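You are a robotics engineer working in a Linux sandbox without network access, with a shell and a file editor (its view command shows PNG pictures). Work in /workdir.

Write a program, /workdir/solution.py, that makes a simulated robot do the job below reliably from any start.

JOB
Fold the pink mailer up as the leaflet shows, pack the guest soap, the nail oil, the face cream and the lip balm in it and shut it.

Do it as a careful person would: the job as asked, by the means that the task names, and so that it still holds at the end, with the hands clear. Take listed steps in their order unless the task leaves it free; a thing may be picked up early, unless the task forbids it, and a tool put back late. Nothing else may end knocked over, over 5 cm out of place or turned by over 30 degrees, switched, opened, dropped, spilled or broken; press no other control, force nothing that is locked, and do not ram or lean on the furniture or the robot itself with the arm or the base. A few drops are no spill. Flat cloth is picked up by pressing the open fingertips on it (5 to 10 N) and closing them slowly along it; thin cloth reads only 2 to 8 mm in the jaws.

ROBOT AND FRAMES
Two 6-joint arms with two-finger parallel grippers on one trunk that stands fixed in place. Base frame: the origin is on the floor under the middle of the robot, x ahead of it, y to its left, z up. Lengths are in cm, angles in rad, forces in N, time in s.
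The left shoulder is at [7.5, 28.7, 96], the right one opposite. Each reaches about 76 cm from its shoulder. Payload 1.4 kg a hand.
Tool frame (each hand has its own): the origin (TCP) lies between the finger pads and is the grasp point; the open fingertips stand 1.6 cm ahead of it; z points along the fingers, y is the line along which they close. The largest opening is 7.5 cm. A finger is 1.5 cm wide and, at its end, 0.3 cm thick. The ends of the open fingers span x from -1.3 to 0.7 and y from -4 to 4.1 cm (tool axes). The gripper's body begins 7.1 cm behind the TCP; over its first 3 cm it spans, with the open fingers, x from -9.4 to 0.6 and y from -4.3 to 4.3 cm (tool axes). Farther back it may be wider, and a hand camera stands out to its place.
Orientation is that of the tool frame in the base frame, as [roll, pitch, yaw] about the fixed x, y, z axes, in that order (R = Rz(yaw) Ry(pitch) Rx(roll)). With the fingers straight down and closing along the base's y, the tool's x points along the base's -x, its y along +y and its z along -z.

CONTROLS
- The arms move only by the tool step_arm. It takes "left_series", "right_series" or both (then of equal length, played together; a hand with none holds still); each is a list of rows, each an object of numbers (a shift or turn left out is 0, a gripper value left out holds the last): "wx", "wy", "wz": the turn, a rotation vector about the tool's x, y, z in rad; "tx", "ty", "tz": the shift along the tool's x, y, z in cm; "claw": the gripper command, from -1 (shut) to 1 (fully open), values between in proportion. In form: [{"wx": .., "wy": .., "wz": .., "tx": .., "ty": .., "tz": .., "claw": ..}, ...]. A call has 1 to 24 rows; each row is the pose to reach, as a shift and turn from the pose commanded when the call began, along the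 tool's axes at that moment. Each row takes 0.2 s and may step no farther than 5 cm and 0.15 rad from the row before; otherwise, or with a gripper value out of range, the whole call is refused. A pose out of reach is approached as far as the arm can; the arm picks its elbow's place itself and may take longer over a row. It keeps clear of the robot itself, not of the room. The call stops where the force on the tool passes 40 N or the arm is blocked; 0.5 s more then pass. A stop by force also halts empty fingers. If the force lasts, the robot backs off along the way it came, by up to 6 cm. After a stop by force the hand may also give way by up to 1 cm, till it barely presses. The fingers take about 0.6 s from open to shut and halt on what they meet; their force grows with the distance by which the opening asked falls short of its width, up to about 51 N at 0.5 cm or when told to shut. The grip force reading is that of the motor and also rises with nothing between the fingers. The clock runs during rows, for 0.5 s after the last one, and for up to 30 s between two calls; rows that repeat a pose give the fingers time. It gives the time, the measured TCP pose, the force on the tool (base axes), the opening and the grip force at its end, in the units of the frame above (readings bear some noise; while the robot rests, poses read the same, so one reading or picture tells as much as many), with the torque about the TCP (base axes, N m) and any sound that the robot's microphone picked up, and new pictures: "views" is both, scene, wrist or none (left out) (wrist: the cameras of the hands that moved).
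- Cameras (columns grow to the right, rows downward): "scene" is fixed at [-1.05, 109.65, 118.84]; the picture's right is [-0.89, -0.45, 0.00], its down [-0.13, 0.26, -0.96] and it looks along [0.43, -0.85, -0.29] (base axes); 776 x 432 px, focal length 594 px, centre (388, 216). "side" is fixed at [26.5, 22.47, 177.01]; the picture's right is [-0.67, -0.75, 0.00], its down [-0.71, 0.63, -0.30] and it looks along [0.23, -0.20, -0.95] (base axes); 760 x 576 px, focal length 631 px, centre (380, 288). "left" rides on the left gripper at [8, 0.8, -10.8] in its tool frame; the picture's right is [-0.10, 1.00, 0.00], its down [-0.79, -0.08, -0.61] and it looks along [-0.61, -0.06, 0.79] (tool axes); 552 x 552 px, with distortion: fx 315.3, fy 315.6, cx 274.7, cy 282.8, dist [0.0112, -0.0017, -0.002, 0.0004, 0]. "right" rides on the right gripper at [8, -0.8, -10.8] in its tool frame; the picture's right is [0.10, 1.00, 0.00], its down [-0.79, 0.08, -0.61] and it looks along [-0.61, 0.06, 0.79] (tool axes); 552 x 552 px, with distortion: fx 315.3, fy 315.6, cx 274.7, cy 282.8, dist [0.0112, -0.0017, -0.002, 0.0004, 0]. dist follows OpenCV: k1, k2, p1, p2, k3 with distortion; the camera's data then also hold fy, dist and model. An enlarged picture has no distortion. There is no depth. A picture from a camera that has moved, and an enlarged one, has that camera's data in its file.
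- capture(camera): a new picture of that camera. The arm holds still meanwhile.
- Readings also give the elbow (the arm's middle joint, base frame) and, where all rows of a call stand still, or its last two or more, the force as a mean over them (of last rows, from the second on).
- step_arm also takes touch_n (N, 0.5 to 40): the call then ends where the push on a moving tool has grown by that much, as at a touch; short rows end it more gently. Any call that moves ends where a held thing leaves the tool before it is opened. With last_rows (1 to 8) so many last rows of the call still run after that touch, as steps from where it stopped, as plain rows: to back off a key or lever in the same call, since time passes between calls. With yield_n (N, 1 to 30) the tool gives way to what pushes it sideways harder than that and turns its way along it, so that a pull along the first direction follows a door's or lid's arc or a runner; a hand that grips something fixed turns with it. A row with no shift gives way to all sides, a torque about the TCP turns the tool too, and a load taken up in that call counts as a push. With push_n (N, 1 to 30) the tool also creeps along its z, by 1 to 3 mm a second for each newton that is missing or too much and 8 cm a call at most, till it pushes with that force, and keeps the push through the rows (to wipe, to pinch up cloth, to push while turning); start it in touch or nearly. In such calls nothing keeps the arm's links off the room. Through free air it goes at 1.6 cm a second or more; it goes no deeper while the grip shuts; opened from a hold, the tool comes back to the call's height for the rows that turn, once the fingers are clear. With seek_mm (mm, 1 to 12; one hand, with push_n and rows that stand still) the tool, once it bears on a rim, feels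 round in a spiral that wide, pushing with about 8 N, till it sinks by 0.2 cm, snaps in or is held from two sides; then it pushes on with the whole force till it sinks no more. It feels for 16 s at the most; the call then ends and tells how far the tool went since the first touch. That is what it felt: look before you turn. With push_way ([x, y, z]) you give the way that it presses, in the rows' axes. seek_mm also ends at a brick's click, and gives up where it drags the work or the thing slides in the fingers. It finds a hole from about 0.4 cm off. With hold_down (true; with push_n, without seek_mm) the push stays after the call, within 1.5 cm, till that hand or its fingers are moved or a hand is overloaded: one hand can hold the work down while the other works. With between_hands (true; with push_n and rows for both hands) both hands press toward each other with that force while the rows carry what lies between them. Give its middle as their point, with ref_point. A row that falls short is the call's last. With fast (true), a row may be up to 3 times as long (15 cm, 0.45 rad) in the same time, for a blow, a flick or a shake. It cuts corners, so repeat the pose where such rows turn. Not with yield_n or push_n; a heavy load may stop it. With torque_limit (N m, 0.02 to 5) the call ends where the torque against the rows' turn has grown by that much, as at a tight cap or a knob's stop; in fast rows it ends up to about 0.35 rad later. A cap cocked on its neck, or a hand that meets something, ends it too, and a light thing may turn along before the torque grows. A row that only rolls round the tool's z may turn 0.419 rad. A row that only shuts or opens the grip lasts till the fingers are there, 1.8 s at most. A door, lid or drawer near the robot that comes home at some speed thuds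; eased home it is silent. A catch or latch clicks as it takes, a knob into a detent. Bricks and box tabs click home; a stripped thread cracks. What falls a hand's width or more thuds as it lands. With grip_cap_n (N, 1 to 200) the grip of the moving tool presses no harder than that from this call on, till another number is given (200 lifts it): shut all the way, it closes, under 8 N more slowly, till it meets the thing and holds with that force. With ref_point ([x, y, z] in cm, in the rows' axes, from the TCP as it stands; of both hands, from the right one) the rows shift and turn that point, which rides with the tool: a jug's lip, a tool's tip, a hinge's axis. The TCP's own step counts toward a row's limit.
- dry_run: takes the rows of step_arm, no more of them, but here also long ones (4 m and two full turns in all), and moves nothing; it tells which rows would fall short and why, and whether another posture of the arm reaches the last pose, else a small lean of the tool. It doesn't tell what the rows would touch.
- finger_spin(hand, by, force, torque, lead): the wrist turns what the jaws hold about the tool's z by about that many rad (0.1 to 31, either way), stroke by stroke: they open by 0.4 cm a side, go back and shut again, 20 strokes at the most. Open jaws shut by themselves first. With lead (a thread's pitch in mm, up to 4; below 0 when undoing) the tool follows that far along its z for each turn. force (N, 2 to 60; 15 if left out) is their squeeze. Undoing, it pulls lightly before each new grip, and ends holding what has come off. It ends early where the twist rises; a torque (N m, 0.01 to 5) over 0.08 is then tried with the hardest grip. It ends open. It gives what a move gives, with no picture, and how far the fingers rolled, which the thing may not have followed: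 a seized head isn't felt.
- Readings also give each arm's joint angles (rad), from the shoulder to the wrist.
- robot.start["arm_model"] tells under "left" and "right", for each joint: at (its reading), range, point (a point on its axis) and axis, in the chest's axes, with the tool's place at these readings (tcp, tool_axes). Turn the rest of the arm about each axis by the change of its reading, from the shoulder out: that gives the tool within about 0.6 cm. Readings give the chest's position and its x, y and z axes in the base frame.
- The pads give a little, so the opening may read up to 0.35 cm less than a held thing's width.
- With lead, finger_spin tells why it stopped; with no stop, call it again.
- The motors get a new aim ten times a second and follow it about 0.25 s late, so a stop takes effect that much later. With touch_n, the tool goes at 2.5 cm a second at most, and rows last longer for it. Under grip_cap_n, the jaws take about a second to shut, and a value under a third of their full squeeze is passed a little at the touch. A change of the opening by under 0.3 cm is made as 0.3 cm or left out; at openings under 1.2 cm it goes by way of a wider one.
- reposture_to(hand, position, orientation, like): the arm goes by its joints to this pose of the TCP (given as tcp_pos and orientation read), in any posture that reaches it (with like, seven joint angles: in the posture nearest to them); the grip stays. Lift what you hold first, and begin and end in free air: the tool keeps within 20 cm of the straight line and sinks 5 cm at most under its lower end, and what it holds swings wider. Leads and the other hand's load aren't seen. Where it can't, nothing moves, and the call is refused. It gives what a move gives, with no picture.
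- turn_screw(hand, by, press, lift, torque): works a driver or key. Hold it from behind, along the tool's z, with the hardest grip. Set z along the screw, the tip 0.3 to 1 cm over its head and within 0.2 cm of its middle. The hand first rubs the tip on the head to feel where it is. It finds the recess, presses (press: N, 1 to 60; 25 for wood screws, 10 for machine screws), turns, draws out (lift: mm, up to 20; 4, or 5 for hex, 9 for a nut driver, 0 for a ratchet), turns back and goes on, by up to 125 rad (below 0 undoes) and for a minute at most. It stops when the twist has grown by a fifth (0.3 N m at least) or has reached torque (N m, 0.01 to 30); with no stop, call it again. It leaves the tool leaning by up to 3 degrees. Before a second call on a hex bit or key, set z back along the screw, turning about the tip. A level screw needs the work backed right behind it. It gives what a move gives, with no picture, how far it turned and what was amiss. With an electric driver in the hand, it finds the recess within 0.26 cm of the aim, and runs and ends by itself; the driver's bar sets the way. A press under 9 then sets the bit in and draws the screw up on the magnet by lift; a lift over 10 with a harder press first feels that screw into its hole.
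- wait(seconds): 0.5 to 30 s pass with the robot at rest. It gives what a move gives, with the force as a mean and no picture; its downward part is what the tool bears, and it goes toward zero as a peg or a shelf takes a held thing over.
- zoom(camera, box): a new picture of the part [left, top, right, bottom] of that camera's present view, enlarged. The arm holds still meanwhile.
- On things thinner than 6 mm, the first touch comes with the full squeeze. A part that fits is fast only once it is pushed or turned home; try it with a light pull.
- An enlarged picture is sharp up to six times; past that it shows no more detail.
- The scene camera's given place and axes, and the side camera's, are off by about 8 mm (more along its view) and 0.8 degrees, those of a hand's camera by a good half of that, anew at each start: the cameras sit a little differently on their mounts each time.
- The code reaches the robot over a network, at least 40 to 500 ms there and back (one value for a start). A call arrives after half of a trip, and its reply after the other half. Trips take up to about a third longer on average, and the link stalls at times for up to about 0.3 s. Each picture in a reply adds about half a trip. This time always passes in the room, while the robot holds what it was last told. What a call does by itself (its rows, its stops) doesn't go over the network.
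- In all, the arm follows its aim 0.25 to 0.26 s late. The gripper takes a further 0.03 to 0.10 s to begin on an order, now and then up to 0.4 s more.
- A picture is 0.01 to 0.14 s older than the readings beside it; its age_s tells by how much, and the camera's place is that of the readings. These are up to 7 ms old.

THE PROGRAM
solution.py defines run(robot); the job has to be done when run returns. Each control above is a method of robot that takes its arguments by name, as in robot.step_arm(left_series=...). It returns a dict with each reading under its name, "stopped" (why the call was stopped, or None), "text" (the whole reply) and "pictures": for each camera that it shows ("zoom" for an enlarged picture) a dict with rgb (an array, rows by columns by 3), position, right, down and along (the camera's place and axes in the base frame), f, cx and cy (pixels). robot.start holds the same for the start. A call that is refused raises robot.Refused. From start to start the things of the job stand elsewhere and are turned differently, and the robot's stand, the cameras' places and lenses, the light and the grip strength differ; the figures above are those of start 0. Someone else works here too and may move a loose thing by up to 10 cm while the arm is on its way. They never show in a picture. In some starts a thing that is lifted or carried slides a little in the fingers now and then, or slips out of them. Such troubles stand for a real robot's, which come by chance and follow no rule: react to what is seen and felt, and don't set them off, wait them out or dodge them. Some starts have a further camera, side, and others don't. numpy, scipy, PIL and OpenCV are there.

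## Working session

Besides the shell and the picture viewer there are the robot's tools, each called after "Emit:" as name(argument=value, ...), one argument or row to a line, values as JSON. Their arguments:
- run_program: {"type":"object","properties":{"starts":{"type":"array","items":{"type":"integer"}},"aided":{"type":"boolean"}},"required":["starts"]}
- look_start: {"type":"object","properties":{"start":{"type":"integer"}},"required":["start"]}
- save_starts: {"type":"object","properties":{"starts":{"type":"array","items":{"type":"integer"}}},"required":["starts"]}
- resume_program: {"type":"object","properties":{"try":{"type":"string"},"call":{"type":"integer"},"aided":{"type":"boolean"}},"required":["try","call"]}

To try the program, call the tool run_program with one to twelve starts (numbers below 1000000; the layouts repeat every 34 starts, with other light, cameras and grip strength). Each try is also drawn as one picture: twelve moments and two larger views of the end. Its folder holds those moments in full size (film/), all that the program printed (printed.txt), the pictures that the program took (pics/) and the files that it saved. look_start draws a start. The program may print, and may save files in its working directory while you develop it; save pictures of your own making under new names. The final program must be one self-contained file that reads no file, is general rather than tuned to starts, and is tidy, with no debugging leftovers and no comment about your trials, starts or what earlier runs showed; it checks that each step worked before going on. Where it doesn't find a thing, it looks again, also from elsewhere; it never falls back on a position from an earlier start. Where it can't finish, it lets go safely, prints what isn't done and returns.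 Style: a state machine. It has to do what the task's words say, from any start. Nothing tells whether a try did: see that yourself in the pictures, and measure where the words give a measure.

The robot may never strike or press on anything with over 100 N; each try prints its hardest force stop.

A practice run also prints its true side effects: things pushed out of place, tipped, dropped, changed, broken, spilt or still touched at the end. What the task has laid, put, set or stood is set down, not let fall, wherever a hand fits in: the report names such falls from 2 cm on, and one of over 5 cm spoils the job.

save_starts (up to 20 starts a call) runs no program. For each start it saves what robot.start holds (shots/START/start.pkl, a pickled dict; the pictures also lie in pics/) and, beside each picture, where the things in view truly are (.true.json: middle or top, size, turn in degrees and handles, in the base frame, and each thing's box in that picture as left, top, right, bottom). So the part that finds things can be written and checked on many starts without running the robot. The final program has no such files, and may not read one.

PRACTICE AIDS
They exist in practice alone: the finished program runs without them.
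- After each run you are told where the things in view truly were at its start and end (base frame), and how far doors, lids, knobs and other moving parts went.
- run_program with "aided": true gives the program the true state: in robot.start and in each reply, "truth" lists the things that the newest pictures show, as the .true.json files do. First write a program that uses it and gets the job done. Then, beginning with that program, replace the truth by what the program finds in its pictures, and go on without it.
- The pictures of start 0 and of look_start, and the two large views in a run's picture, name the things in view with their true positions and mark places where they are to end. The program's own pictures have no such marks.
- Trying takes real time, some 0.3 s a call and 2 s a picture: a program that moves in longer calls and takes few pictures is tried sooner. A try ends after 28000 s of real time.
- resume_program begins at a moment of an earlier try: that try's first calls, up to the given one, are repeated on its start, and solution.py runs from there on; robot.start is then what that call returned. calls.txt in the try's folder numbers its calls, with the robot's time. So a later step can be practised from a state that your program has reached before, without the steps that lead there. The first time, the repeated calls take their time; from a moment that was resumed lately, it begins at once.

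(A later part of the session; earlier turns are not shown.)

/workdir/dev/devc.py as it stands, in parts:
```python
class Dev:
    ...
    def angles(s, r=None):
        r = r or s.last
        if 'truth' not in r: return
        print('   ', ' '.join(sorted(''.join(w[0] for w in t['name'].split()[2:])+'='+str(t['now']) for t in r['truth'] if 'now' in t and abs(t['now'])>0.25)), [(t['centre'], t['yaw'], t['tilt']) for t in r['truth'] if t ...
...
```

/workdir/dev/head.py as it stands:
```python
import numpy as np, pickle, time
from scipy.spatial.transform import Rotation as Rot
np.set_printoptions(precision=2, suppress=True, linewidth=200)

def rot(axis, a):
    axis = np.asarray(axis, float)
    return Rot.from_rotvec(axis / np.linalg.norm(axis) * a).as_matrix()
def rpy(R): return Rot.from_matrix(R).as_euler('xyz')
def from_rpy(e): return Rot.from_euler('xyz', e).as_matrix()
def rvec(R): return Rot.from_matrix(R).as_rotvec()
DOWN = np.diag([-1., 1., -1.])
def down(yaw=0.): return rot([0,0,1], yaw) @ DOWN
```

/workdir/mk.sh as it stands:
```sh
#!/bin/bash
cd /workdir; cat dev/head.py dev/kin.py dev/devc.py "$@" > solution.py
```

View /workdir/start0/pics/000_side.png

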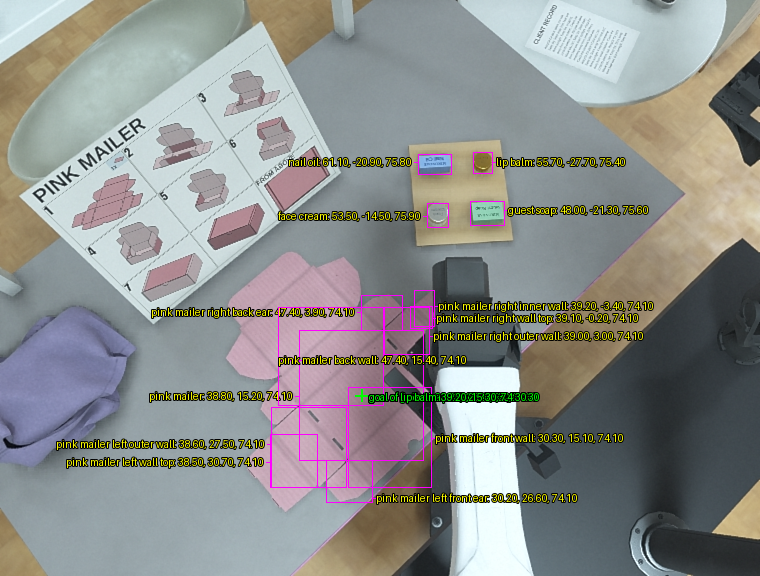

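View /workdir/start0/pics/000_scene.png

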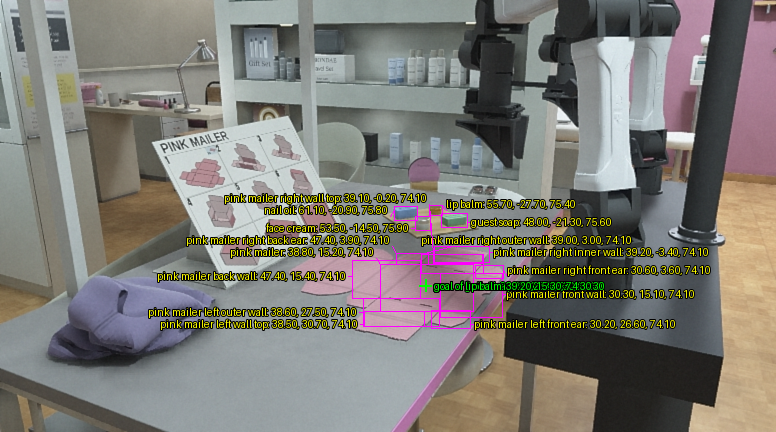

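View /workdir/start0/pics/000_left.png

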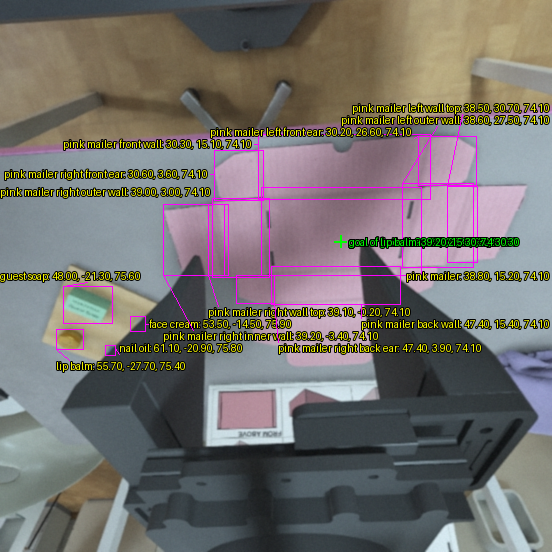

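View /workdir/pics/leaf.png

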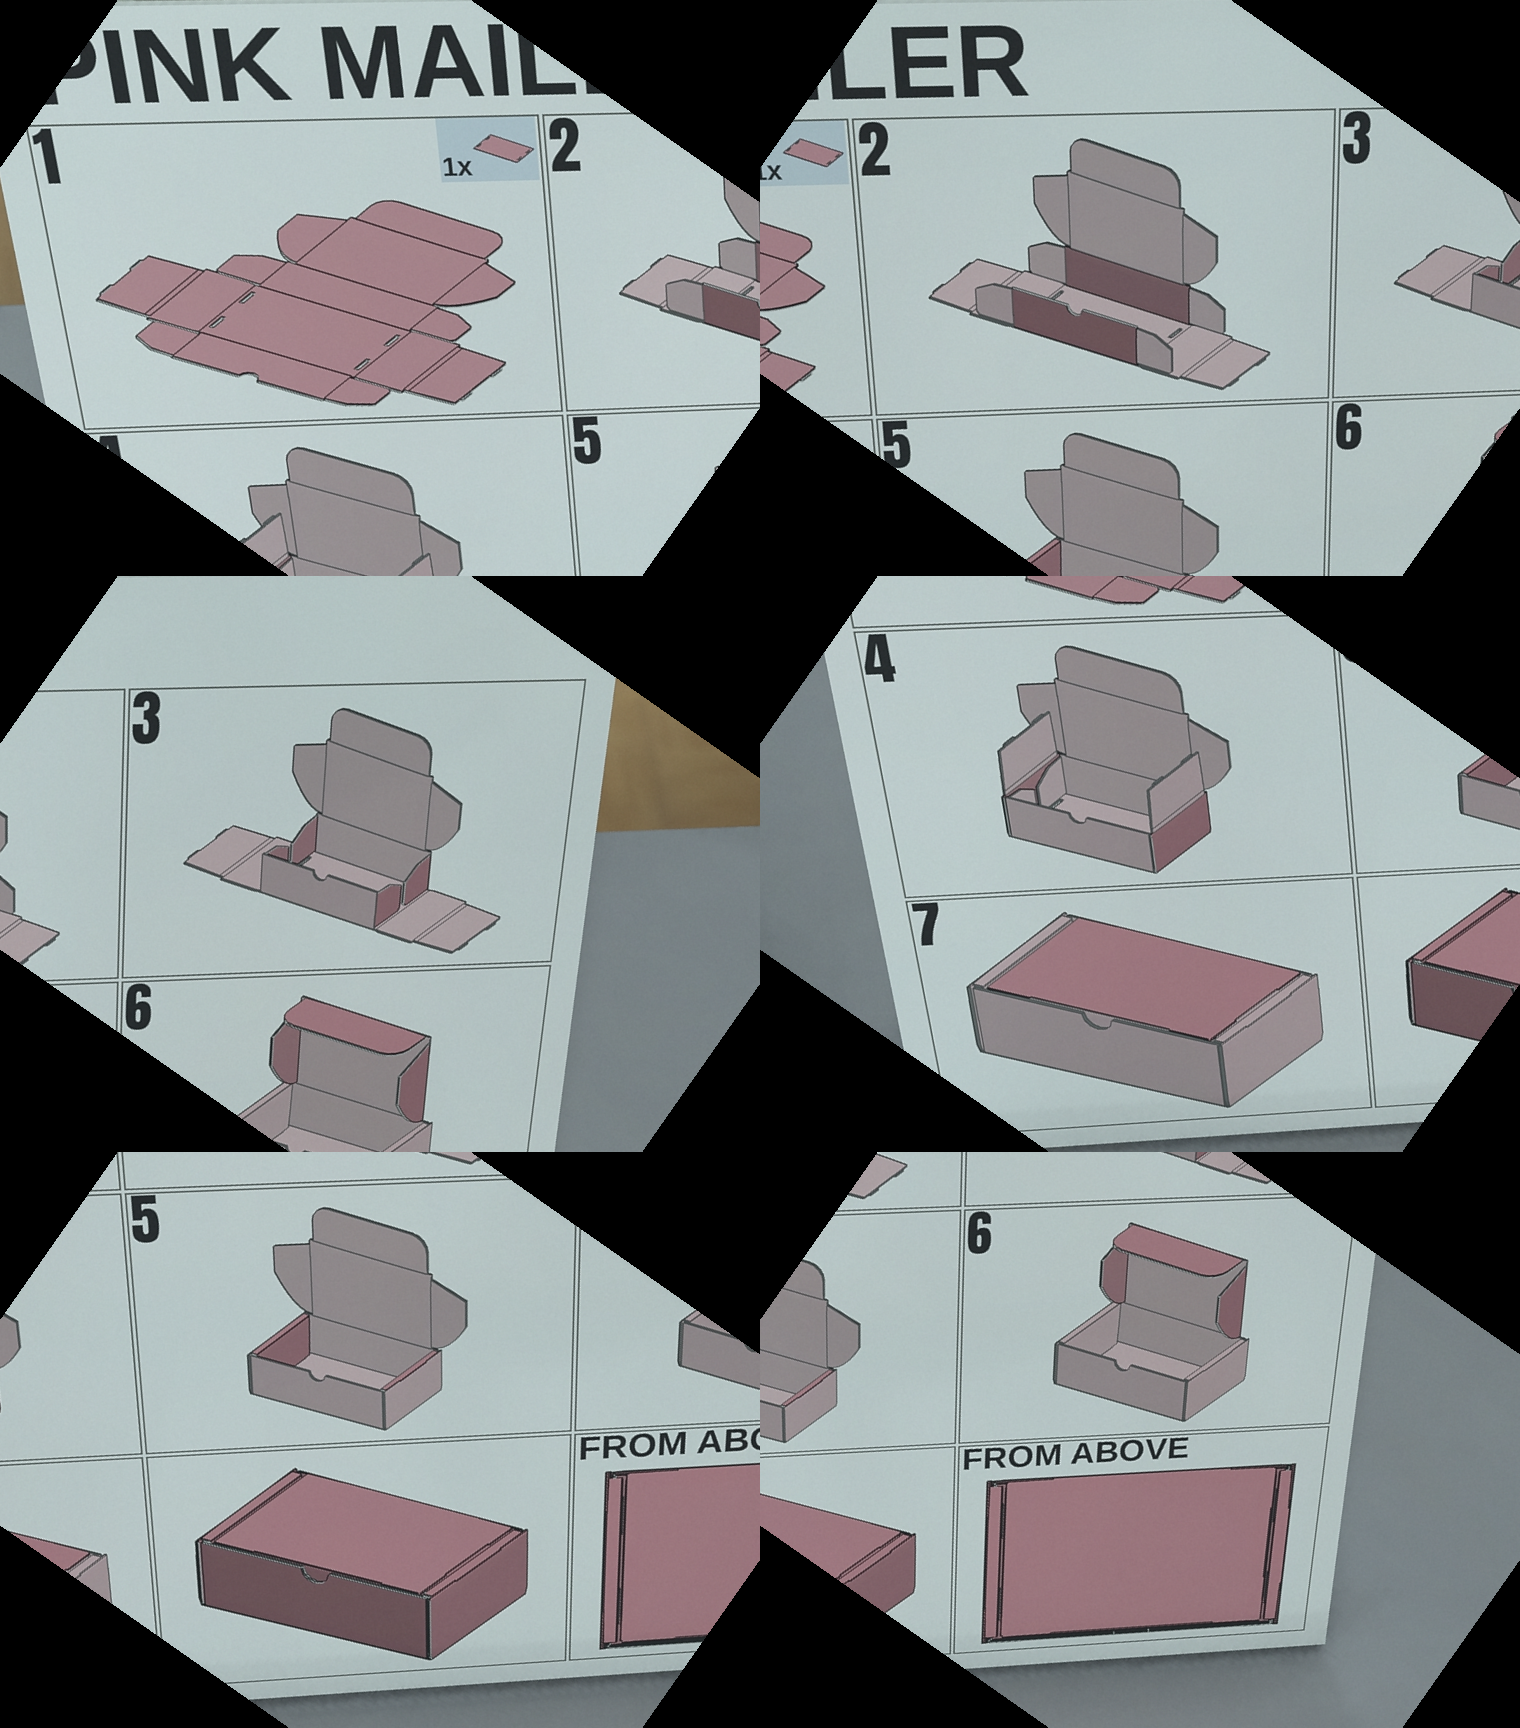

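View /workdir/pics/grip2.png

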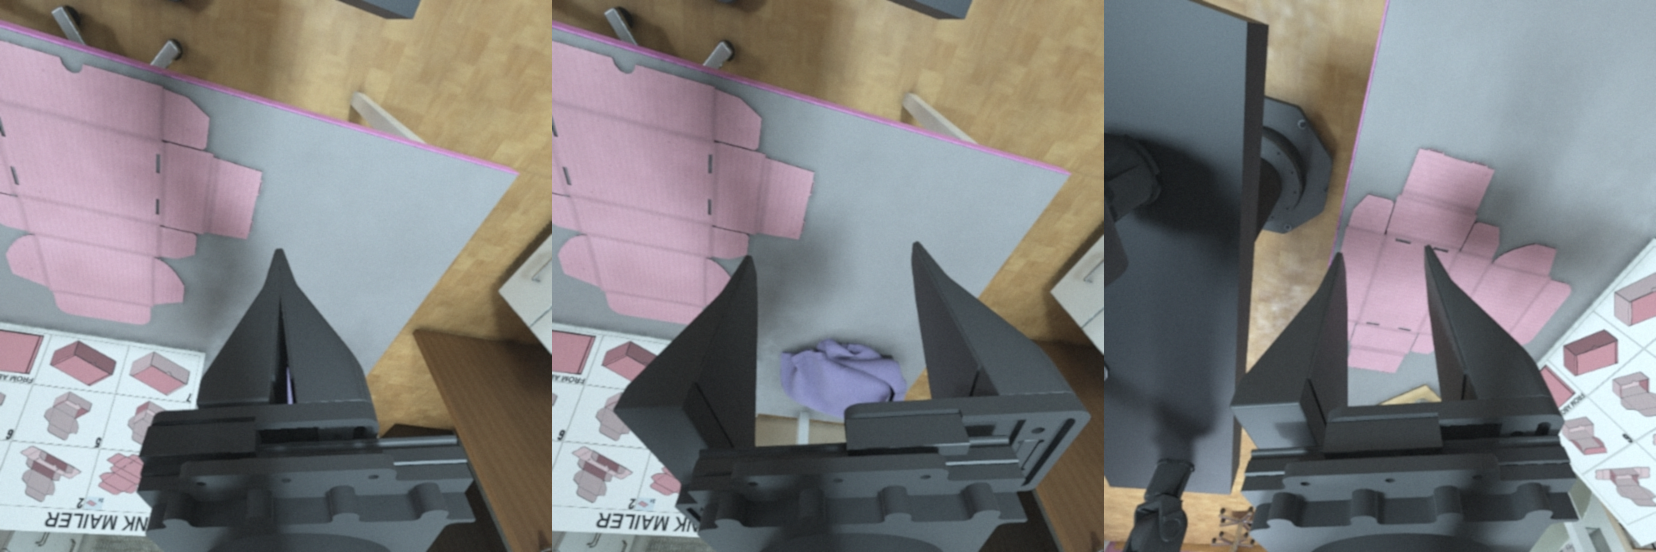

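View /workdir/pics/sides_a.png

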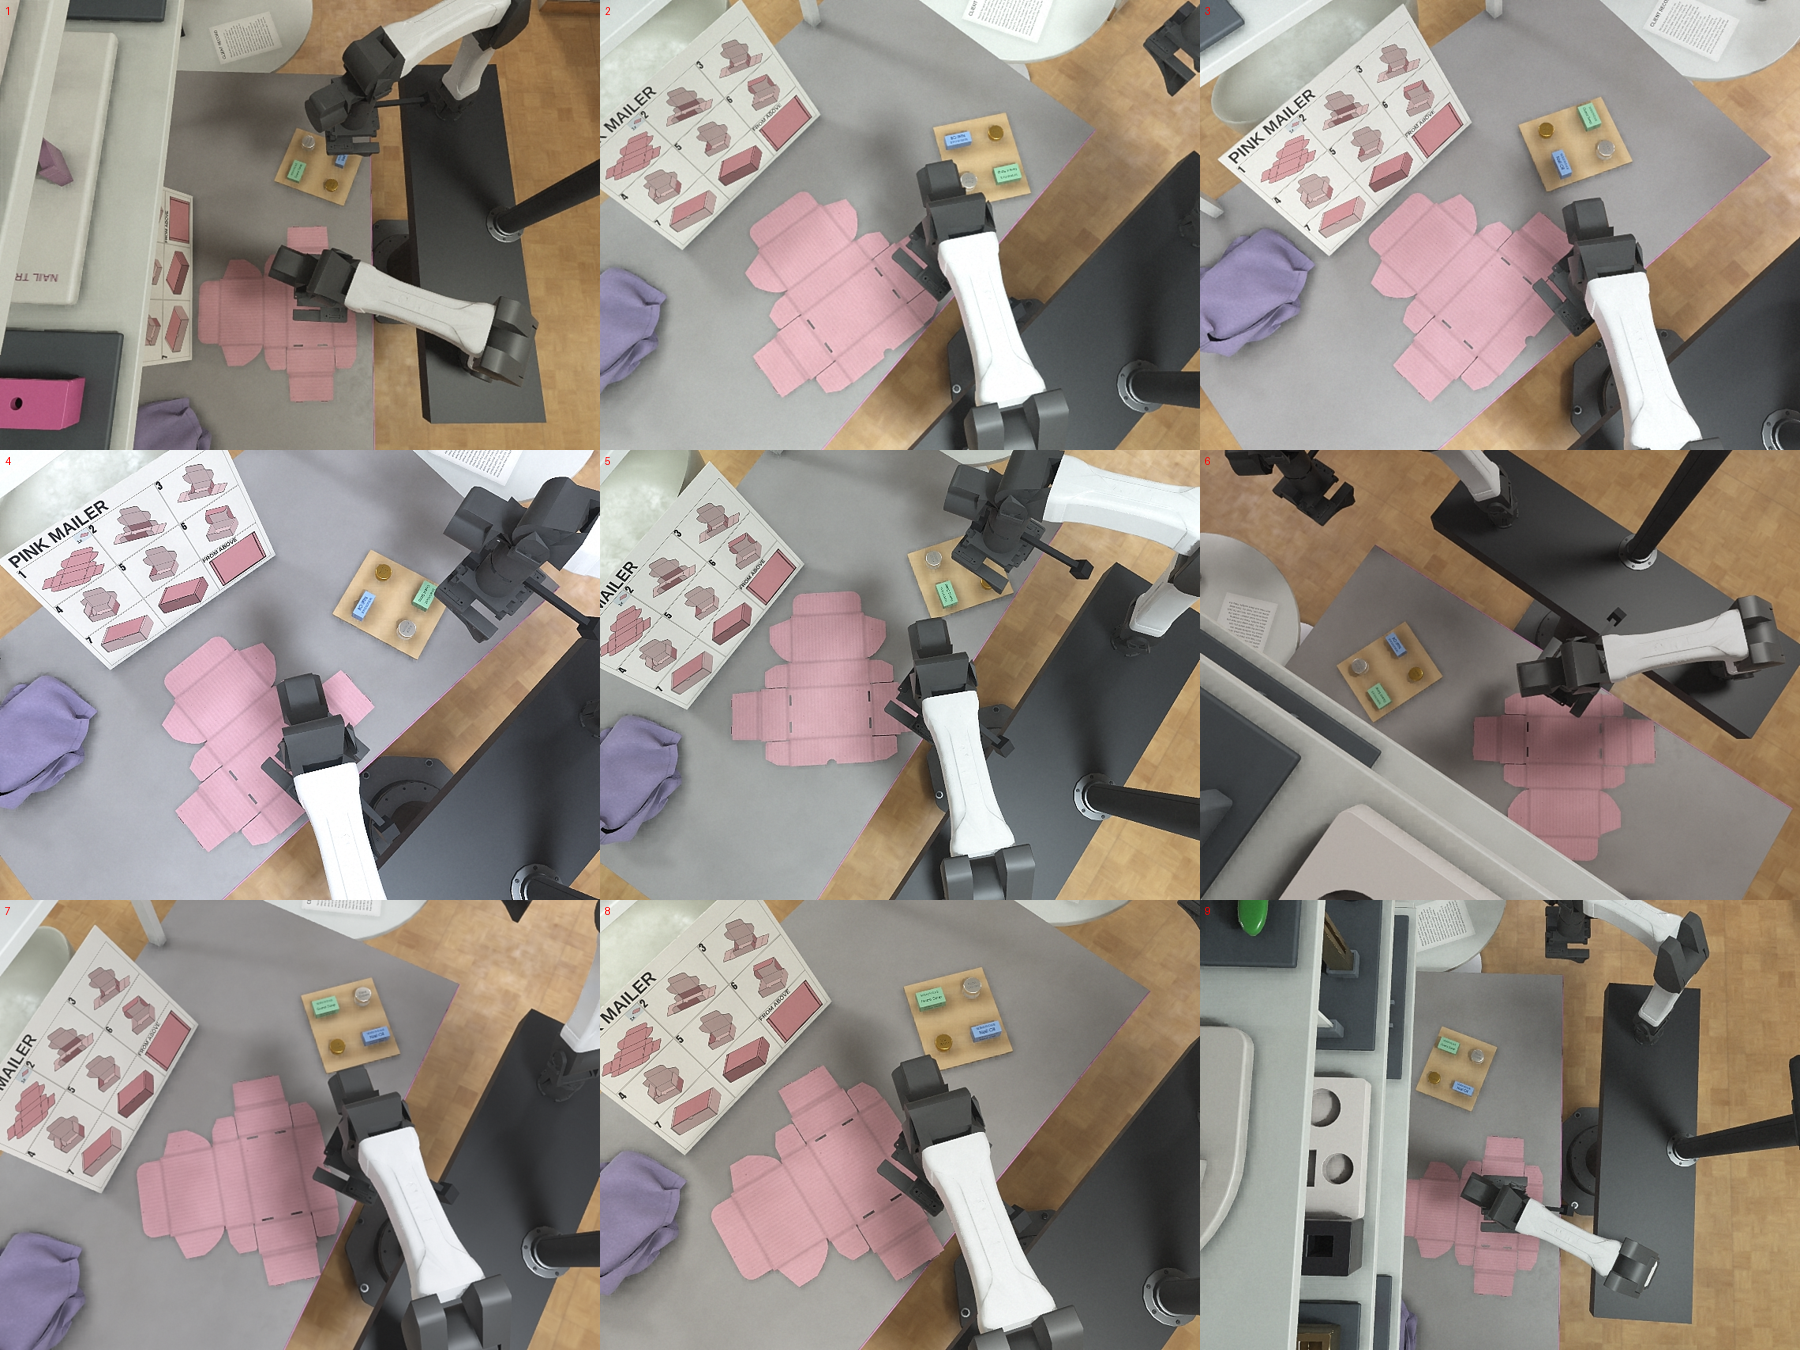

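```bash
cd /workdir
mkdir -p src
cat > src/a_base.py <<'EOF'
"""Folds the pink mailer, packs the four things in it and shuts it.

Lengths are in cm. A pose is a 4x4 matrix. The mailer's own frame has its origin in the middle
of its base, u from the front wall to the back wall, v to the left and z up from the table.
"""
import itertools

import cv2
import numpy as np
from scipy import ndimage
from scipy.spatial.transform import Rotation

# ---------------------------------------------------------------- geometry

EX, EY, EZ = np.eye(3)
DEG = np.pi / 180
TABLE = 74.0


def shift(x=0.0, y=0.0, z=0.0):
    """The pose (or stack of poses) of a pure shift."""
    x, y, z = np.broadcast_arrays(x, y, z)
    pose = np.tile(np.eye(4), x.shape + (1, 1))
    pose[..., 0, 3], pose[..., 1, 3], pose[..., 2, 3] = x, y, z
    return pose


def turn(axis, angle):
    """The pose (or stack of poses) of a turn about a unit axis through the origin."""
    x, y, z = axis
    cross = np.array([[0, -z, y, 0], [z, 0, -x, 0], [-y, x, 0, 0], [0, 0, 0, 0]], float)
    angle = np.asarray(angle, float)[..., None, None]
    return np.eye(4) + np.sin(angle) * cross + (1 - np.cos(angle)) * (cross @ cross)


def nudge(six):
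    """The pose of a shift and a rotation vector."""
    pose = shift(*six[:3])
    pose[:3, :3] = Rotation.from_rotvec(six[3:]).as_matrix()
    return pose


def as_six(pose):
    """The shift and rotation vector of a pose (or stack of poses)."""
    return np.concatenate([pose[..., :3, 3], Rotation.from_matrix(pose[..., :3, :3]).as_rotvec()], -1)


def apply(pose, points):
    return points @ np.swapaxes(pose[..., :3, :3], -1, -2) + pose[..., None, :3, 3]


def unit(vectors):
    return vectors / (np.linalg.norm(vectors, axis=-1, keepdims=True) + 1e-12)


def wrap(angle):
    return (angle + np.pi) % (2 * np.pi) - np.pi


def on_table(place):
    """The pose of a place (x, y, yaw) on the table."""
    place = np.asarray(place, float)
    return shift(place[..., 0], place[..., 1], TABLE) @ turn(EZ, place[..., 2])


inv = np.linalg.inv
DOWN = turn(EY, np.pi)


class Trouble(Exception):
    """A step could not be carried out."""


# ---------------------------------------------------------------- the arms

SIDE = {'left': 1.0, 'right': -1.0}
OTHER = {'left': 'right', 'right': 'left'}
JOINT_LOW = np.array([-2.583, -1.536, 0.42, -1.536, 0.2, -2.059])
JOINT_HIGH = np.array([3.019, 2.059, 2.75, 1.536, 2.94, 2.059])
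UPPER_ARM, FOREARM, FOREARM_RISE, WRIST_LINK = 26.4, 24.5, 6.0, 7.4
WRIST_TO_TCP = np.array([4.4, 0.0, 16.63])
TIP = 1.6
WIDE = 7.5


def link_poses(hand, q):
    """The poses of the six links at joint angles q; the last is the tool's."""
    s = SIDE[hand]
    q = np.moveaxis(np.asarray(q, float), -1, 0)
    steps = (shift(6, 30 * s, 96) @ turn(EZ, -s * q[0]),
             shift(2) @ turn(EY, q[1]),
             shift(z=UPPER_ARM) @ turn(EY, q[2] - np.pi / 2),
             shift(FOREARM, 0, FOREARM_RISE) @ turn(EY, q[3] - np.pi / 2),
             shift(z=-WRIST_LINK) @ turn(EX, s * (q[4] - np.pi / 2)),
             turn(EZ, s * q[5]) @ DOWN @ shift(*WRIST_TO_TCP))
    return list(itertools.accumulate(steps, np.matmul))


def tool_pose(hand, q):
    return link_poses(hand, q)[-1]


def joint_angles(hand, pose):
    """Inverse kinematics; NaN where the pose is too far away."""
    s = SIDE[hand]
    wrist = (pose @ shift(*-WRIST_TO_TCP))[..., :3, 3] - [6, 30 * s, 96]
    bearing = np.arctan2(wrist[..., 1], wrist[..., 0])
    m = turn(EZ, -bearing) @ pose @ DOWN
    pitch = np.arctan2(m[..., 0, 2], m[..., 2, 2])
    lean = -np.arcsin(np.clip(m[..., 1, 2], -1, 1))
    roll = np.arctan2(m[..., 1, 0], m[..., 1, 1])
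    out = np.hypot(wrist[..., 0], wrist[..., 1]) - 2 + WRIST_LINK * np.sin(pitch)
    up = wrist[..., 2] + WRIST_LINK * np.cos(pitch)
    span, fore = np.hypot(out, up), np.hypot(FOREARM, FOREARM_RISE)
    with np.errstate(invalid='ignore'):
        shoulder = np.arctan2(out, up) - np.arccos((UPPER_ARM**2 + span**2 - fore**2) / (2 * UPPER_ARM * span))
        elbow = np.arccos((span**2 - UPPER_ARM**2 - fore**2) / (2 * UPPER_ARM * fore))
    elbow = elbow + np.arctan2(FOREARM_RISE, FOREARM)
    return np.stack([-s * bearing, shoulder, elbow, pitch - shoulder - elbow + np.pi, s * lean + np.pi / 2, s * roll], -1)


def joint_room(q):
    """How far (rad) the joints are from their nearest limit."""
    return np.nan_to_num(np.minimum(q - JOINT_LOW, JOINT_HIGH - q), nan=-9.0).min(-1)


def gravity_torques(hand, q):
    """The torques (N m) that the arm's weight puts on its joints."""
    links = link_poses(hand, q)
    at = [link[..., :3, 3] for link in links]
    masses = ((1, (at[1] + at[2]) / 2, 1.24), (2, (at[2] + at[3]) / 2, 0.85), (3, (at[3] + at[4]) / 2, 0.46),
              (4, at[4], 0.35), (4, at[4] + 6 * links[5][..., :3, 2], 0.7))
    torques = np.zeros(np.shape(q))
    for j in range(1, 5):
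        axis = links[j][..., :3, 1] if j < 4 else SIDE[hand] * links[j][..., :3, 0]
        lever = sum(mass * (middle - at[j]) for link, middle, mass in masses if link >= j)
        torques[..., j] = 0.0981 * (lever[..., 0] * axis[..., 1] - lever[..., 1] * axis[..., 0])
    return torques


class ArmModel:
    """Where a tool and its camera truly are, given the motors' angles."""

    OFFSET, SAG, PLAY, BACKLASH, FOOT, MOUNT = (slice(k, k + 6) for k in range(0, 36, 6))
    USUAL = np.r_[np.zeros(6), np.array([0, .05, .05, .35, .35, 0, 0, .05, 0, .1, .22, 0,
                                         -.17, -.04, 0, -.04, -.07, -.03]) * DEG, 0, 0, 0, 0, -DEG, 0, np.zeros(6)]
    SPREAD = np.r_[np.array([.4, .7, .7, 2.5, 2, 2, .001, .04, .05, .15, .15, .001, .001, .05, .03, .1, .1, .001,
                             .08, .04, .03, .05, .06, .06]) * DEG,
                   1, .4, .8, .6 * DEG, .6 * DEG, .3 * DEG, .6, .6, .6, .4 * DEG, .4 * DEG, .5 * DEG]

    def __init__(self, hand, camera_mount):
        self.hand = hand
        self.camera_mount = camera_mount
        self.errors = self.USUAL.copy()

    def _foot(self, errors):
        foot = shift(6, 30 * SIDE[self.hand], 90)
        return foot @ nudge(errors[self.FOOT]) @ inv(foot)

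    def _bend(self, q, errors):
        load = gravity_torques(self.hand, q)
        return errors[self.OFFSET] + errors[self.SAG] * load + errors[self.PLAY] * np.tanh(load / 0.1)

    def links(self, q, way=0.0, errors=None):
        errors = self.errors if errors is None else errors
        foot = self._foot(errors)
        return [foot @ link for link in link_poses(self.hand, q + self._bend(q, errors) + errors[self.BACKLASH] * way)]

    def tool(self, q, way=0.0):
        return self.links(q, way)[-1]

    def camera(self, q, way=0.0, errors=None):
        errors = self.errors if errors is None else errors
        return self.links(q, way, errors)[-1] @ self.camera_mount @ nudge(errors[self.MOUNT])

    def joints(self, pose):
        """The motor angles that bring the tool to a true pose."""
        true = joint_angles(self.hand, inv(self._foot(self.errors)) @ pose)
        return true - self._bend(true - self.errors[self.OFFSET], self.errors)
EOF
cat > src/b_box.py <<'EOF'


# ---------------------------------------------------------------- the mailer

CARD = 0.2
HALF_DEPTH, HALF_WIDTH = 5.68, 9.33


def _arc(u, v, radius, first, last, count):
    return [(u + radius * np.cos(a), v + radius * np.sin(a)) for a in np.linspace(first, last, count) * DEG]


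def _both_halves(half):
    return half + [(u, -v) for u, v in half[::-1] if abs(v) > 1e-6]


def _make_panels():
    """For each panel of the flat blank: its parent, a point and the axis of its crease, and its outline."""
    panels = {
        'base': (None, (0, 0), (1, 0), _both_halves([(-5.68, 9.33), (5.68, 9.33)])),
        'front': ('base', (-5.68, 0), (0, 1),
                  _both_halves([(-5.68, 9.0), (-11.43, 9.0)] + _arc(-11.43, 0, 1.05, 90, 0, 4))),
        'back': ('base', (5.68, 0), (0, -1), _both_halves([(5.68, 9.0), (11.4, 9.0)])),
        'lid': ('back', (11.4, 0), (0, -1), _both_halves([(11.4, 8.2), (22.3, 8.2)])),
        'tuck': ('lid', (22.3, 0), (0, -1), _both_halves([(22.3, 7.73)] + _arc(25.25, 5.53, 2.2, 90, 0, 5)))}
    ear = [(6.0, 9.0), (6.0, 13.75), (6.4, 14.22), (9.65, 14.22), (11.05, 11.7), (11.25, 9.0)]
    wing = [(11.65, 8.2), (12.1, 9.65), (13.0, 10.85), (14.4, 12.0), (16.25, 13.07), (19.93, 13.07), (21.65, 8.2)]
    for side, s in SIDE.items():
        for name, parent, crease, outline in (
                ('front ear', 'front', 9.0, [(-u, v) for u, v in ear]),
                ('back ear', 'back', 9.0, ear),
                ('outer', 'base', 9.33, [(-5.78, 9.33), (5.78, 9.33), (5.78, 15.15), (-5.78, 15.15)]),
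                ('top', f'{side} outer', 15.15, [(-5.38, 15.15), (5.38, 15.15), (5.35, 15.85), (-5.35, 15.85)]),
                ('inner', f'{side} top', 15.85, [(-5.35, 15.85), (5.35, 15.85), (5.05, 21.37), (4.0, 21.37), (3.8, 21.7),
                                                (2.1, 21.7), (1.9, 21.37), (-1.9, 21.37), (-2.1, 21.7), (-3.8, 21.7),
                                                (-4.0, 21.37), (-5.05, 21.37)]),
                ('wing', 'lid', 8.2, wing)):
            panels[f'{side} {name}'] = (parent, (0, s * crease), (s, 0), [(u, s * v) for u, v in outline])
    return panels


PANELS = _make_panels()
NAMES = list(PANELS)
PARENT = [NAMES.index(p[0]) if p[0] else -1 for p in PANELS.values()]
CREASE_AT = np.array([(*p[1], 0.0) for p in PANELS.values()])
CREASE_AXIS = np.array([(*p[2], 0.0) for p in PANELS.values()])
OUTLINES = [np.array([(u, v, 0.0) for u, v in p[3]]) for p in PANELS.values()]


def _ancestry():
    """[i, j] tells whether panel i moves with the crease of panel j."""
    moves = np.eye(len(NAMES), dtype=bool)
    for i in range(1, len(NAMES)):
        moves[i] |= moves[PARENT[i]]
    return moves


def _panel_chart():
    chart = np.full((1000, 1000), 255, np.uint8)
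    for i, outline in enumerate(OUTLINES):
        cv2.fillPoly(chart, [np.round((outline[:, :2] + [15, 25]) * 320).astype(np.int32)], i, shift=4)
    return chart


MOVES_WITH = _ancestry()
PANEL_CHART = _panel_chart()


def panel_at(points):
    """The number of the panel at these points of the flat blank; 255 off it."""
    cell = np.clip(np.nan_to_num((points[..., :2] + [15, 25]) * 20 + 0.5), 0, 999).astype(int)
    return PANEL_CHART[cell[..., 1], cell[..., 0]]


def _rim_samples(spacing=0.5):
    """Points along all outlines: their panel, place, outward direction, and whether they lie on a cut edge."""
    rows = []
    for i, outline in enumerate(OUTLINES):
        ends = np.roll(outline, -1, 0)
        winding = np.sign(np.cross(outline, ends)[:, 2].sum())
        for a, b in zip(outline, ends):
            count = int(np.linalg.norm(b - a) / spacing)
            outward = winding * np.cross(unit(b - a), EZ)
            rows += [(i, a + (b - a) * (k + 0.5) / count, outward) for k in range(count)]
    panel, point, outward = map(np.array, zip(*rows))
    return panel, point, outward, panel_at(point + 0.12 * outward) == 255


RIM_PANEL, RIM_POINT, RIM_OUT, RIM_CUT = _rim_samples()


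class Mailer:
    """The mailer's place (x, y, yaw) and the angle of each crease; indexing gives the angles in degrees."""

    def __init__(self, place, angles=None):
        self.place = np.array(place, float)
        self.angles = np.zeros(len(NAMES)) if angles is None else np.array(angles, float)

    def __getitem__(self, name):
        return self.angles[NAMES.index(name)] / DEG

    def changed(self, angles=(), place=None):
        other = Mailer(self.place if place is None else place, self.angles)
        for name, angle in dict(angles).items():
            other.angles[NAMES.index(name)] = angle * DEG
        return other

    @property
    def pose(self):
        return on_table(self.place)

    def frames(self):
        """For each panel, the pose that takes it from the flat blank to where it is."""
        folds = np.tile(np.eye(4), (len(NAMES), 1, 1))
        folds[:, :3, :3] = Rotation.from_rotvec(CREASE_AXIS * self.angles[:, None]).as_matrix()
        folds[:, :3, 3] = CREASE_AT - np.einsum('nij,nj->ni', folds[:, :3, :3], CREASE_AT)
        folds[0] = self.pose @ shift(z=CARD / 2)
        for i in range(1, len(NAMES)):
            folds[i] = folds[PARENT[i]] @ folds[i]
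        return folds

    def rim(self):
        frames = self.frames()[RIM_PANEL]
        return np.einsum('nij,nj->ni', frames[:, :3, :3], RIM_POINT) + frames[:, :3, 3]
EOF
cat > /tmp/t.py <<'EOF'
import pickle,time
exec(open('src/a_base.py').read()); exec(open('src/b_box.py').read())
np.set_printoptions(precision=3,suppress=True,linewidth=200)
E=[]
for s in range(23):
    st=pickle.load(open(f'shots/{s}/start.pkl','rb'))
    for h in SIDE:
        T=shift(*st[h+'_tcp_pos']); T[:3,:3]=Rotation.from_euler('xyz',st[h+'_orientation']).as_matrix()
        q=np.delete(st[h+'_joint angles'],2); E.append([*(joint_angles(h,T)-q),*(tool_pose(h,q)-T)[:3,3]])
print(np.abs(E).max(0)); print(len(RIM_PANEL),RIM_CUT.sum())
print({k:(v if k!='rgb' else v.shape) for k,v in st['pictures']['left'].items()}); print(st.keys())
t=time.time()
for i in range(100): Mailer([1,2,3]).frames()
print((time.time()-t)*10,'ms')
import importlib; import mujoco; print(mujoco.__version__)
EOF
python3 /tmp/t.py; python3 - <<'EOF'
import json,glob
for t in json.load(open('/workdir/shots/4/pics/000_side.true.json'))['things']: print(t)
EOF
```

```text
[0.002 0.002 0.003 0.002 0.003 0.002 0.066 0.052 0.055]
1066 386
{'position': array([ 28.14,  26.64, 106.09]), 'right': array([ 0.098,  0.995, -0.004]), 'down': array([ 0.781, -0.075,  0.62 ]), 'along': array([ 0.617, -0.064, -0.784]), 'f': 315.3, 'cx': 274.7, 'cy': 282.8, 'fy': 315.6, 'dist': array([ 0.011, -0.002, -0.002,  0.   ,  0.   ]), 'model': 'radial', 'age_s': 0.048, 'rgb': (552, 552, 3)}
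dict_keys(['stopped', 'text', 'time_s', 'left_tcp_pos', 'left_orientation', 'left_wrist_force', 'left_torque', 'left_opening', 'left_finger_force', 'left_joint angles', 'left_elbow', 'right_tcp_pos', 'right_orientation', 'right_wrist_force', 'right_torque', 'right_opening', 'right_finger_force', 'right_joint angles', 'right_elbow', 'chest position', 'chest axes', 'pictures', 'arm_model'])
0.05493879318237305 ms
3.10.0
{'name': 'pink mailer', 'centre': [42.2, 14.6, 74.1], 'size': [18.6, 11.3, 0.3], 'yaw': -95.0, 'tilt': 0, 'foot_top_z': [74.0, 74.3], 'box': [281, 341, 371, 464]}
{'name': 'guest soap', 'centre': [43.9, -30.7, 75.6], 'size': [5.4, 3.4, 2.0], 'yaw': 105.0, 'tilt': 0, 'foot_top_z': [74.6, 76.6], 'box': [521, 167, 554, 207]}
{'name': 'pink mailer inside', 'top': [42.6, 14.6, 74.3], 'size': [14.2, 8.6], 'yaw': -95.0}
{'name': 'nail oil', 'centre': [51.5, -20.0, 75.8], 'size': [5.6, 2.4, 2.4], 'yaw': 105.0, 'tilt': 0, 'foot_top_z': [74.6, 77.0], 'box': [445, 180, 476, 220]}
{'name': 'face cream', 'centre': [41.7, -22.2, 75.9], 'size': [3.6, 3.6, 2.6], 'yaw': 105.0, 'tilt': 0, 'foot_top_z': [74.6, 77.2], 'box': [502, 218, 527, 243]}
{'name': 'lip balm', 'centre': [53.7, -28.4, 75.4], 'size': [3.4, 3.4, 1.7], 'yaw': 105.0, 'tilt': 0, 'foot_top_z': [74.6, 76.3], 'box': [475, 146, 496, 168]}
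{'name': 'pink mailer front wall', 'centre': [33.7, 15.3, 74.1], 'moves': 'turns', 'axis': [0.08, 1.0, 0.0], 'pivot': [36.6, 15.0, 74.1], 'now': 0.0, 'shut_open': [90.0, 0.0], 'box': [330, 436, 387, 492]}
{'name': 'pink mailer right front ear', 'centre': [32.9, 3.8, 74.1], 'handles': [[33.2, 1.8, 74.1]], 'moves': 'turns', 'axis': [-1.0, 0.08, 0.0], 'pivot': [32.9, 6.3, 74.1], 'now': -0.0, 'shut_open': [90.0, 0.0]}
{'name': 'pink mailer right outer wall', 'centre': [41.3, 2.4, 74.1], 'moves': 'turns', 'axis': [-1.0, 0.08, 0.0], 'pivot': [41.5, 5.3, 74.1], 'now': -0.0, 'shut_open': [90.0, 0.0], 'box': [413, 319, 441, 354]}
{'name': 'pink mailer right wall top', 'centre': [41.0, -0.9, 74.1], 'moves': 'turns', 'axis': [-1.0, 0.08, 0.0], 'pivot': [41.0, -0.5, 74.1], 'now': 0.0, 'shut_open': [90.0, 0.0], 'box': [410, 309, 450, 355]}
{'name': 'pink mailer left front ear', 'centre': [34.8, 26.7, 74.1], 'handles': [[35.3, 28.6, 74.1]], 'moves': 'turns', 'axis': [1.0, -0.08, 0.0], 'pivot': [34.4, 24.2, 74.1], 'now': -0.0, 'shut_open': [90.0, 0.0], 'box': [306, 464, 353, 506]}
{'name': 'pink mailer right inner wall', 'centre': [40.7, -4.0, 74.1], 'handles': [[40.6, -6.1, 74.1]], 'moves': 'turns', 'axis': [-1.0, 0.08, 0.0], 'pivot': [41.0, -1.2, 74.1], 'now': 0.0, 'shut_open': [90.0, 0.0], 'box': [408, 282, 474, 353]}
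{'name': 'pink mailer back wall', 'centre': [50.8, 13.9, 74.1], 'moves': 'turns', 'axis': [-0.08, -1.0, 0.0], 'pivot': [47.9, 14.1, 74.1], 'now': -0.0, 'shut_open': [90.0, 0.0], 'box': [259, 302, 358, 405]}
{'name': 'pink mailer right back ear', 'centre': [49.7, 2.5, 74.1], 'handles': [[49.2, 0.5, 74.1]], 'moves': 'turns', 'axis': [-1.0, 0.08, 0.0], 'pivot': [50.1, 4.9, 74.1], 'now': 0.0, 'shut_open': [90.0, 0.0]}
{'name': 'pink mailer left outer wall', 'centre': [43.2, 26.8, 74.1], 'moves': 'turns', 'axis': [1.0, -0.08, 0.0], 'pivot': [43.0, 23.9, 74.1], 'now': -0.0, 'shut_open': [90.0, 0.0], 'box': [251, 406, 328, 490]}
{'name': 'pink mailer left wall top', 'centre': [43.5, 30.0, 74.1], 'moves': 'turns', 'axis': [1.0, -0.08, 0.0], 'pivot': [43.5, 29.7, 74.1], 'now': 0.0, 'shut_open': [90.0, 0.0], 'box': [250, 433, 297, 491]}
```

```bash
cd /workdir; python3 - <<'EOF'
import json,glob,collections
D=collections.defaultdict(collections.Counter)
for f in glob.glob('/workdir/shots/*/pics/*.true.json'):
    for t in json.load(open(f))['things']: D[t['name']][str((t.get('size'),t.get('shut_open')))]+=1
for k,v in D.items(): print(k,dict(v) if len(v)<4 else len(v))
EOF
python3 - <<'EOF'
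import os
for gl in ('osmesa','egl'):
    r=os.popen(f"MUJOCO_GL={gl} python3 -c \"import mujoco;m=mujoco.MjModel.from_xml_string('<mujoco/>');r=mujoco.Renderer(m,64,64);r.update_scene(mujoco.MjData(m));print(r.render().shape)\" 2>&1 | tail -1").read(); print(gl,r[:200])
EOF
python3 -c "
import numpy,scipy,cv2,sys,time;print(numpy.__version__,scipy.__version__,cv2.__version__,sys.version)
t=time.time();x=0
for i in range(10**7):x+=i
print(time.time()-t)"; ls runs/011_start4 runs/011_start4/pics | head -20
```

```text
pink mailer {'([18.6, 11.3, 0.3], None)': 92}
guest soap {'([5.4, 3.4, 2.0], None)': 92}
pink mailer inside {'([14.2, 8.6], None)': 92}
nail oil {'([5.6, 2.4, 2.4], None)': 92}
face cream {'([3.6, 3.6, 2.6], None)': 92}
lip balm {'([3.4, 3.4, 1.7], None)': 92}
pink mailer right front ear {'(None, [90.0, 0.0])': 88}
pink mailer front wall {'(None, [90.0, 0.0])': 92}
pink mailer right outer wall {'(None, [90.0, 0.0])': 88}
pink mailer right wall top {'(None, [90.0, 0.0])': 80}
pink mailer right inner wall {'(None, [90.0, 0.0])': 76}
pink mailer left front ear {'(None, [90.0, 0.0])': 76}
pink mailer right back ear {'(None, [90.0, 0.0])': 72}
pink mailer back wall {'(None, [90.0, 0.0])': 92}
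pink mailer left outer wall {'(None, [90.0, 0.0])': 76}
pink mailer left wall top {'(None, [90.0, 0.0])': 56}
pink mailer left inner wall {'(None, [90.0, 0.0])': 20}
pink mailer left back ear {'(None, [90.0, 0.0])': 16}
pink mailer left lid wing {'(None, [90.0, 0.0])': 8}
gift goods board {'([17.0, 20.0, 0.6], None)': 32}
pink mailer right lid wing {'(None, [90.0, 0.0])': 24}
pink mailer lid {'(None, [90.0, 0.0])': 20}
pink mailer tuck flap {'(None, [90.0, 0.0])': 4}
osmesa AttributeError: 'NoneType' object has no attribute 'glGetError'

egl AttributeError: 'NoneType' object has no attribute 'eglQueryString'

2.3.5 1.16.1 4.12.0 3.13.15 (main, Aug  5 2026, 12:25:43) [GCC 15.3.0]
0.6339089870452881
runs/011_start4:
calls.txt
film.png
printed.txt
solution.pyls: cannot access 'runs/011_start4/pics': No such file or directory
```

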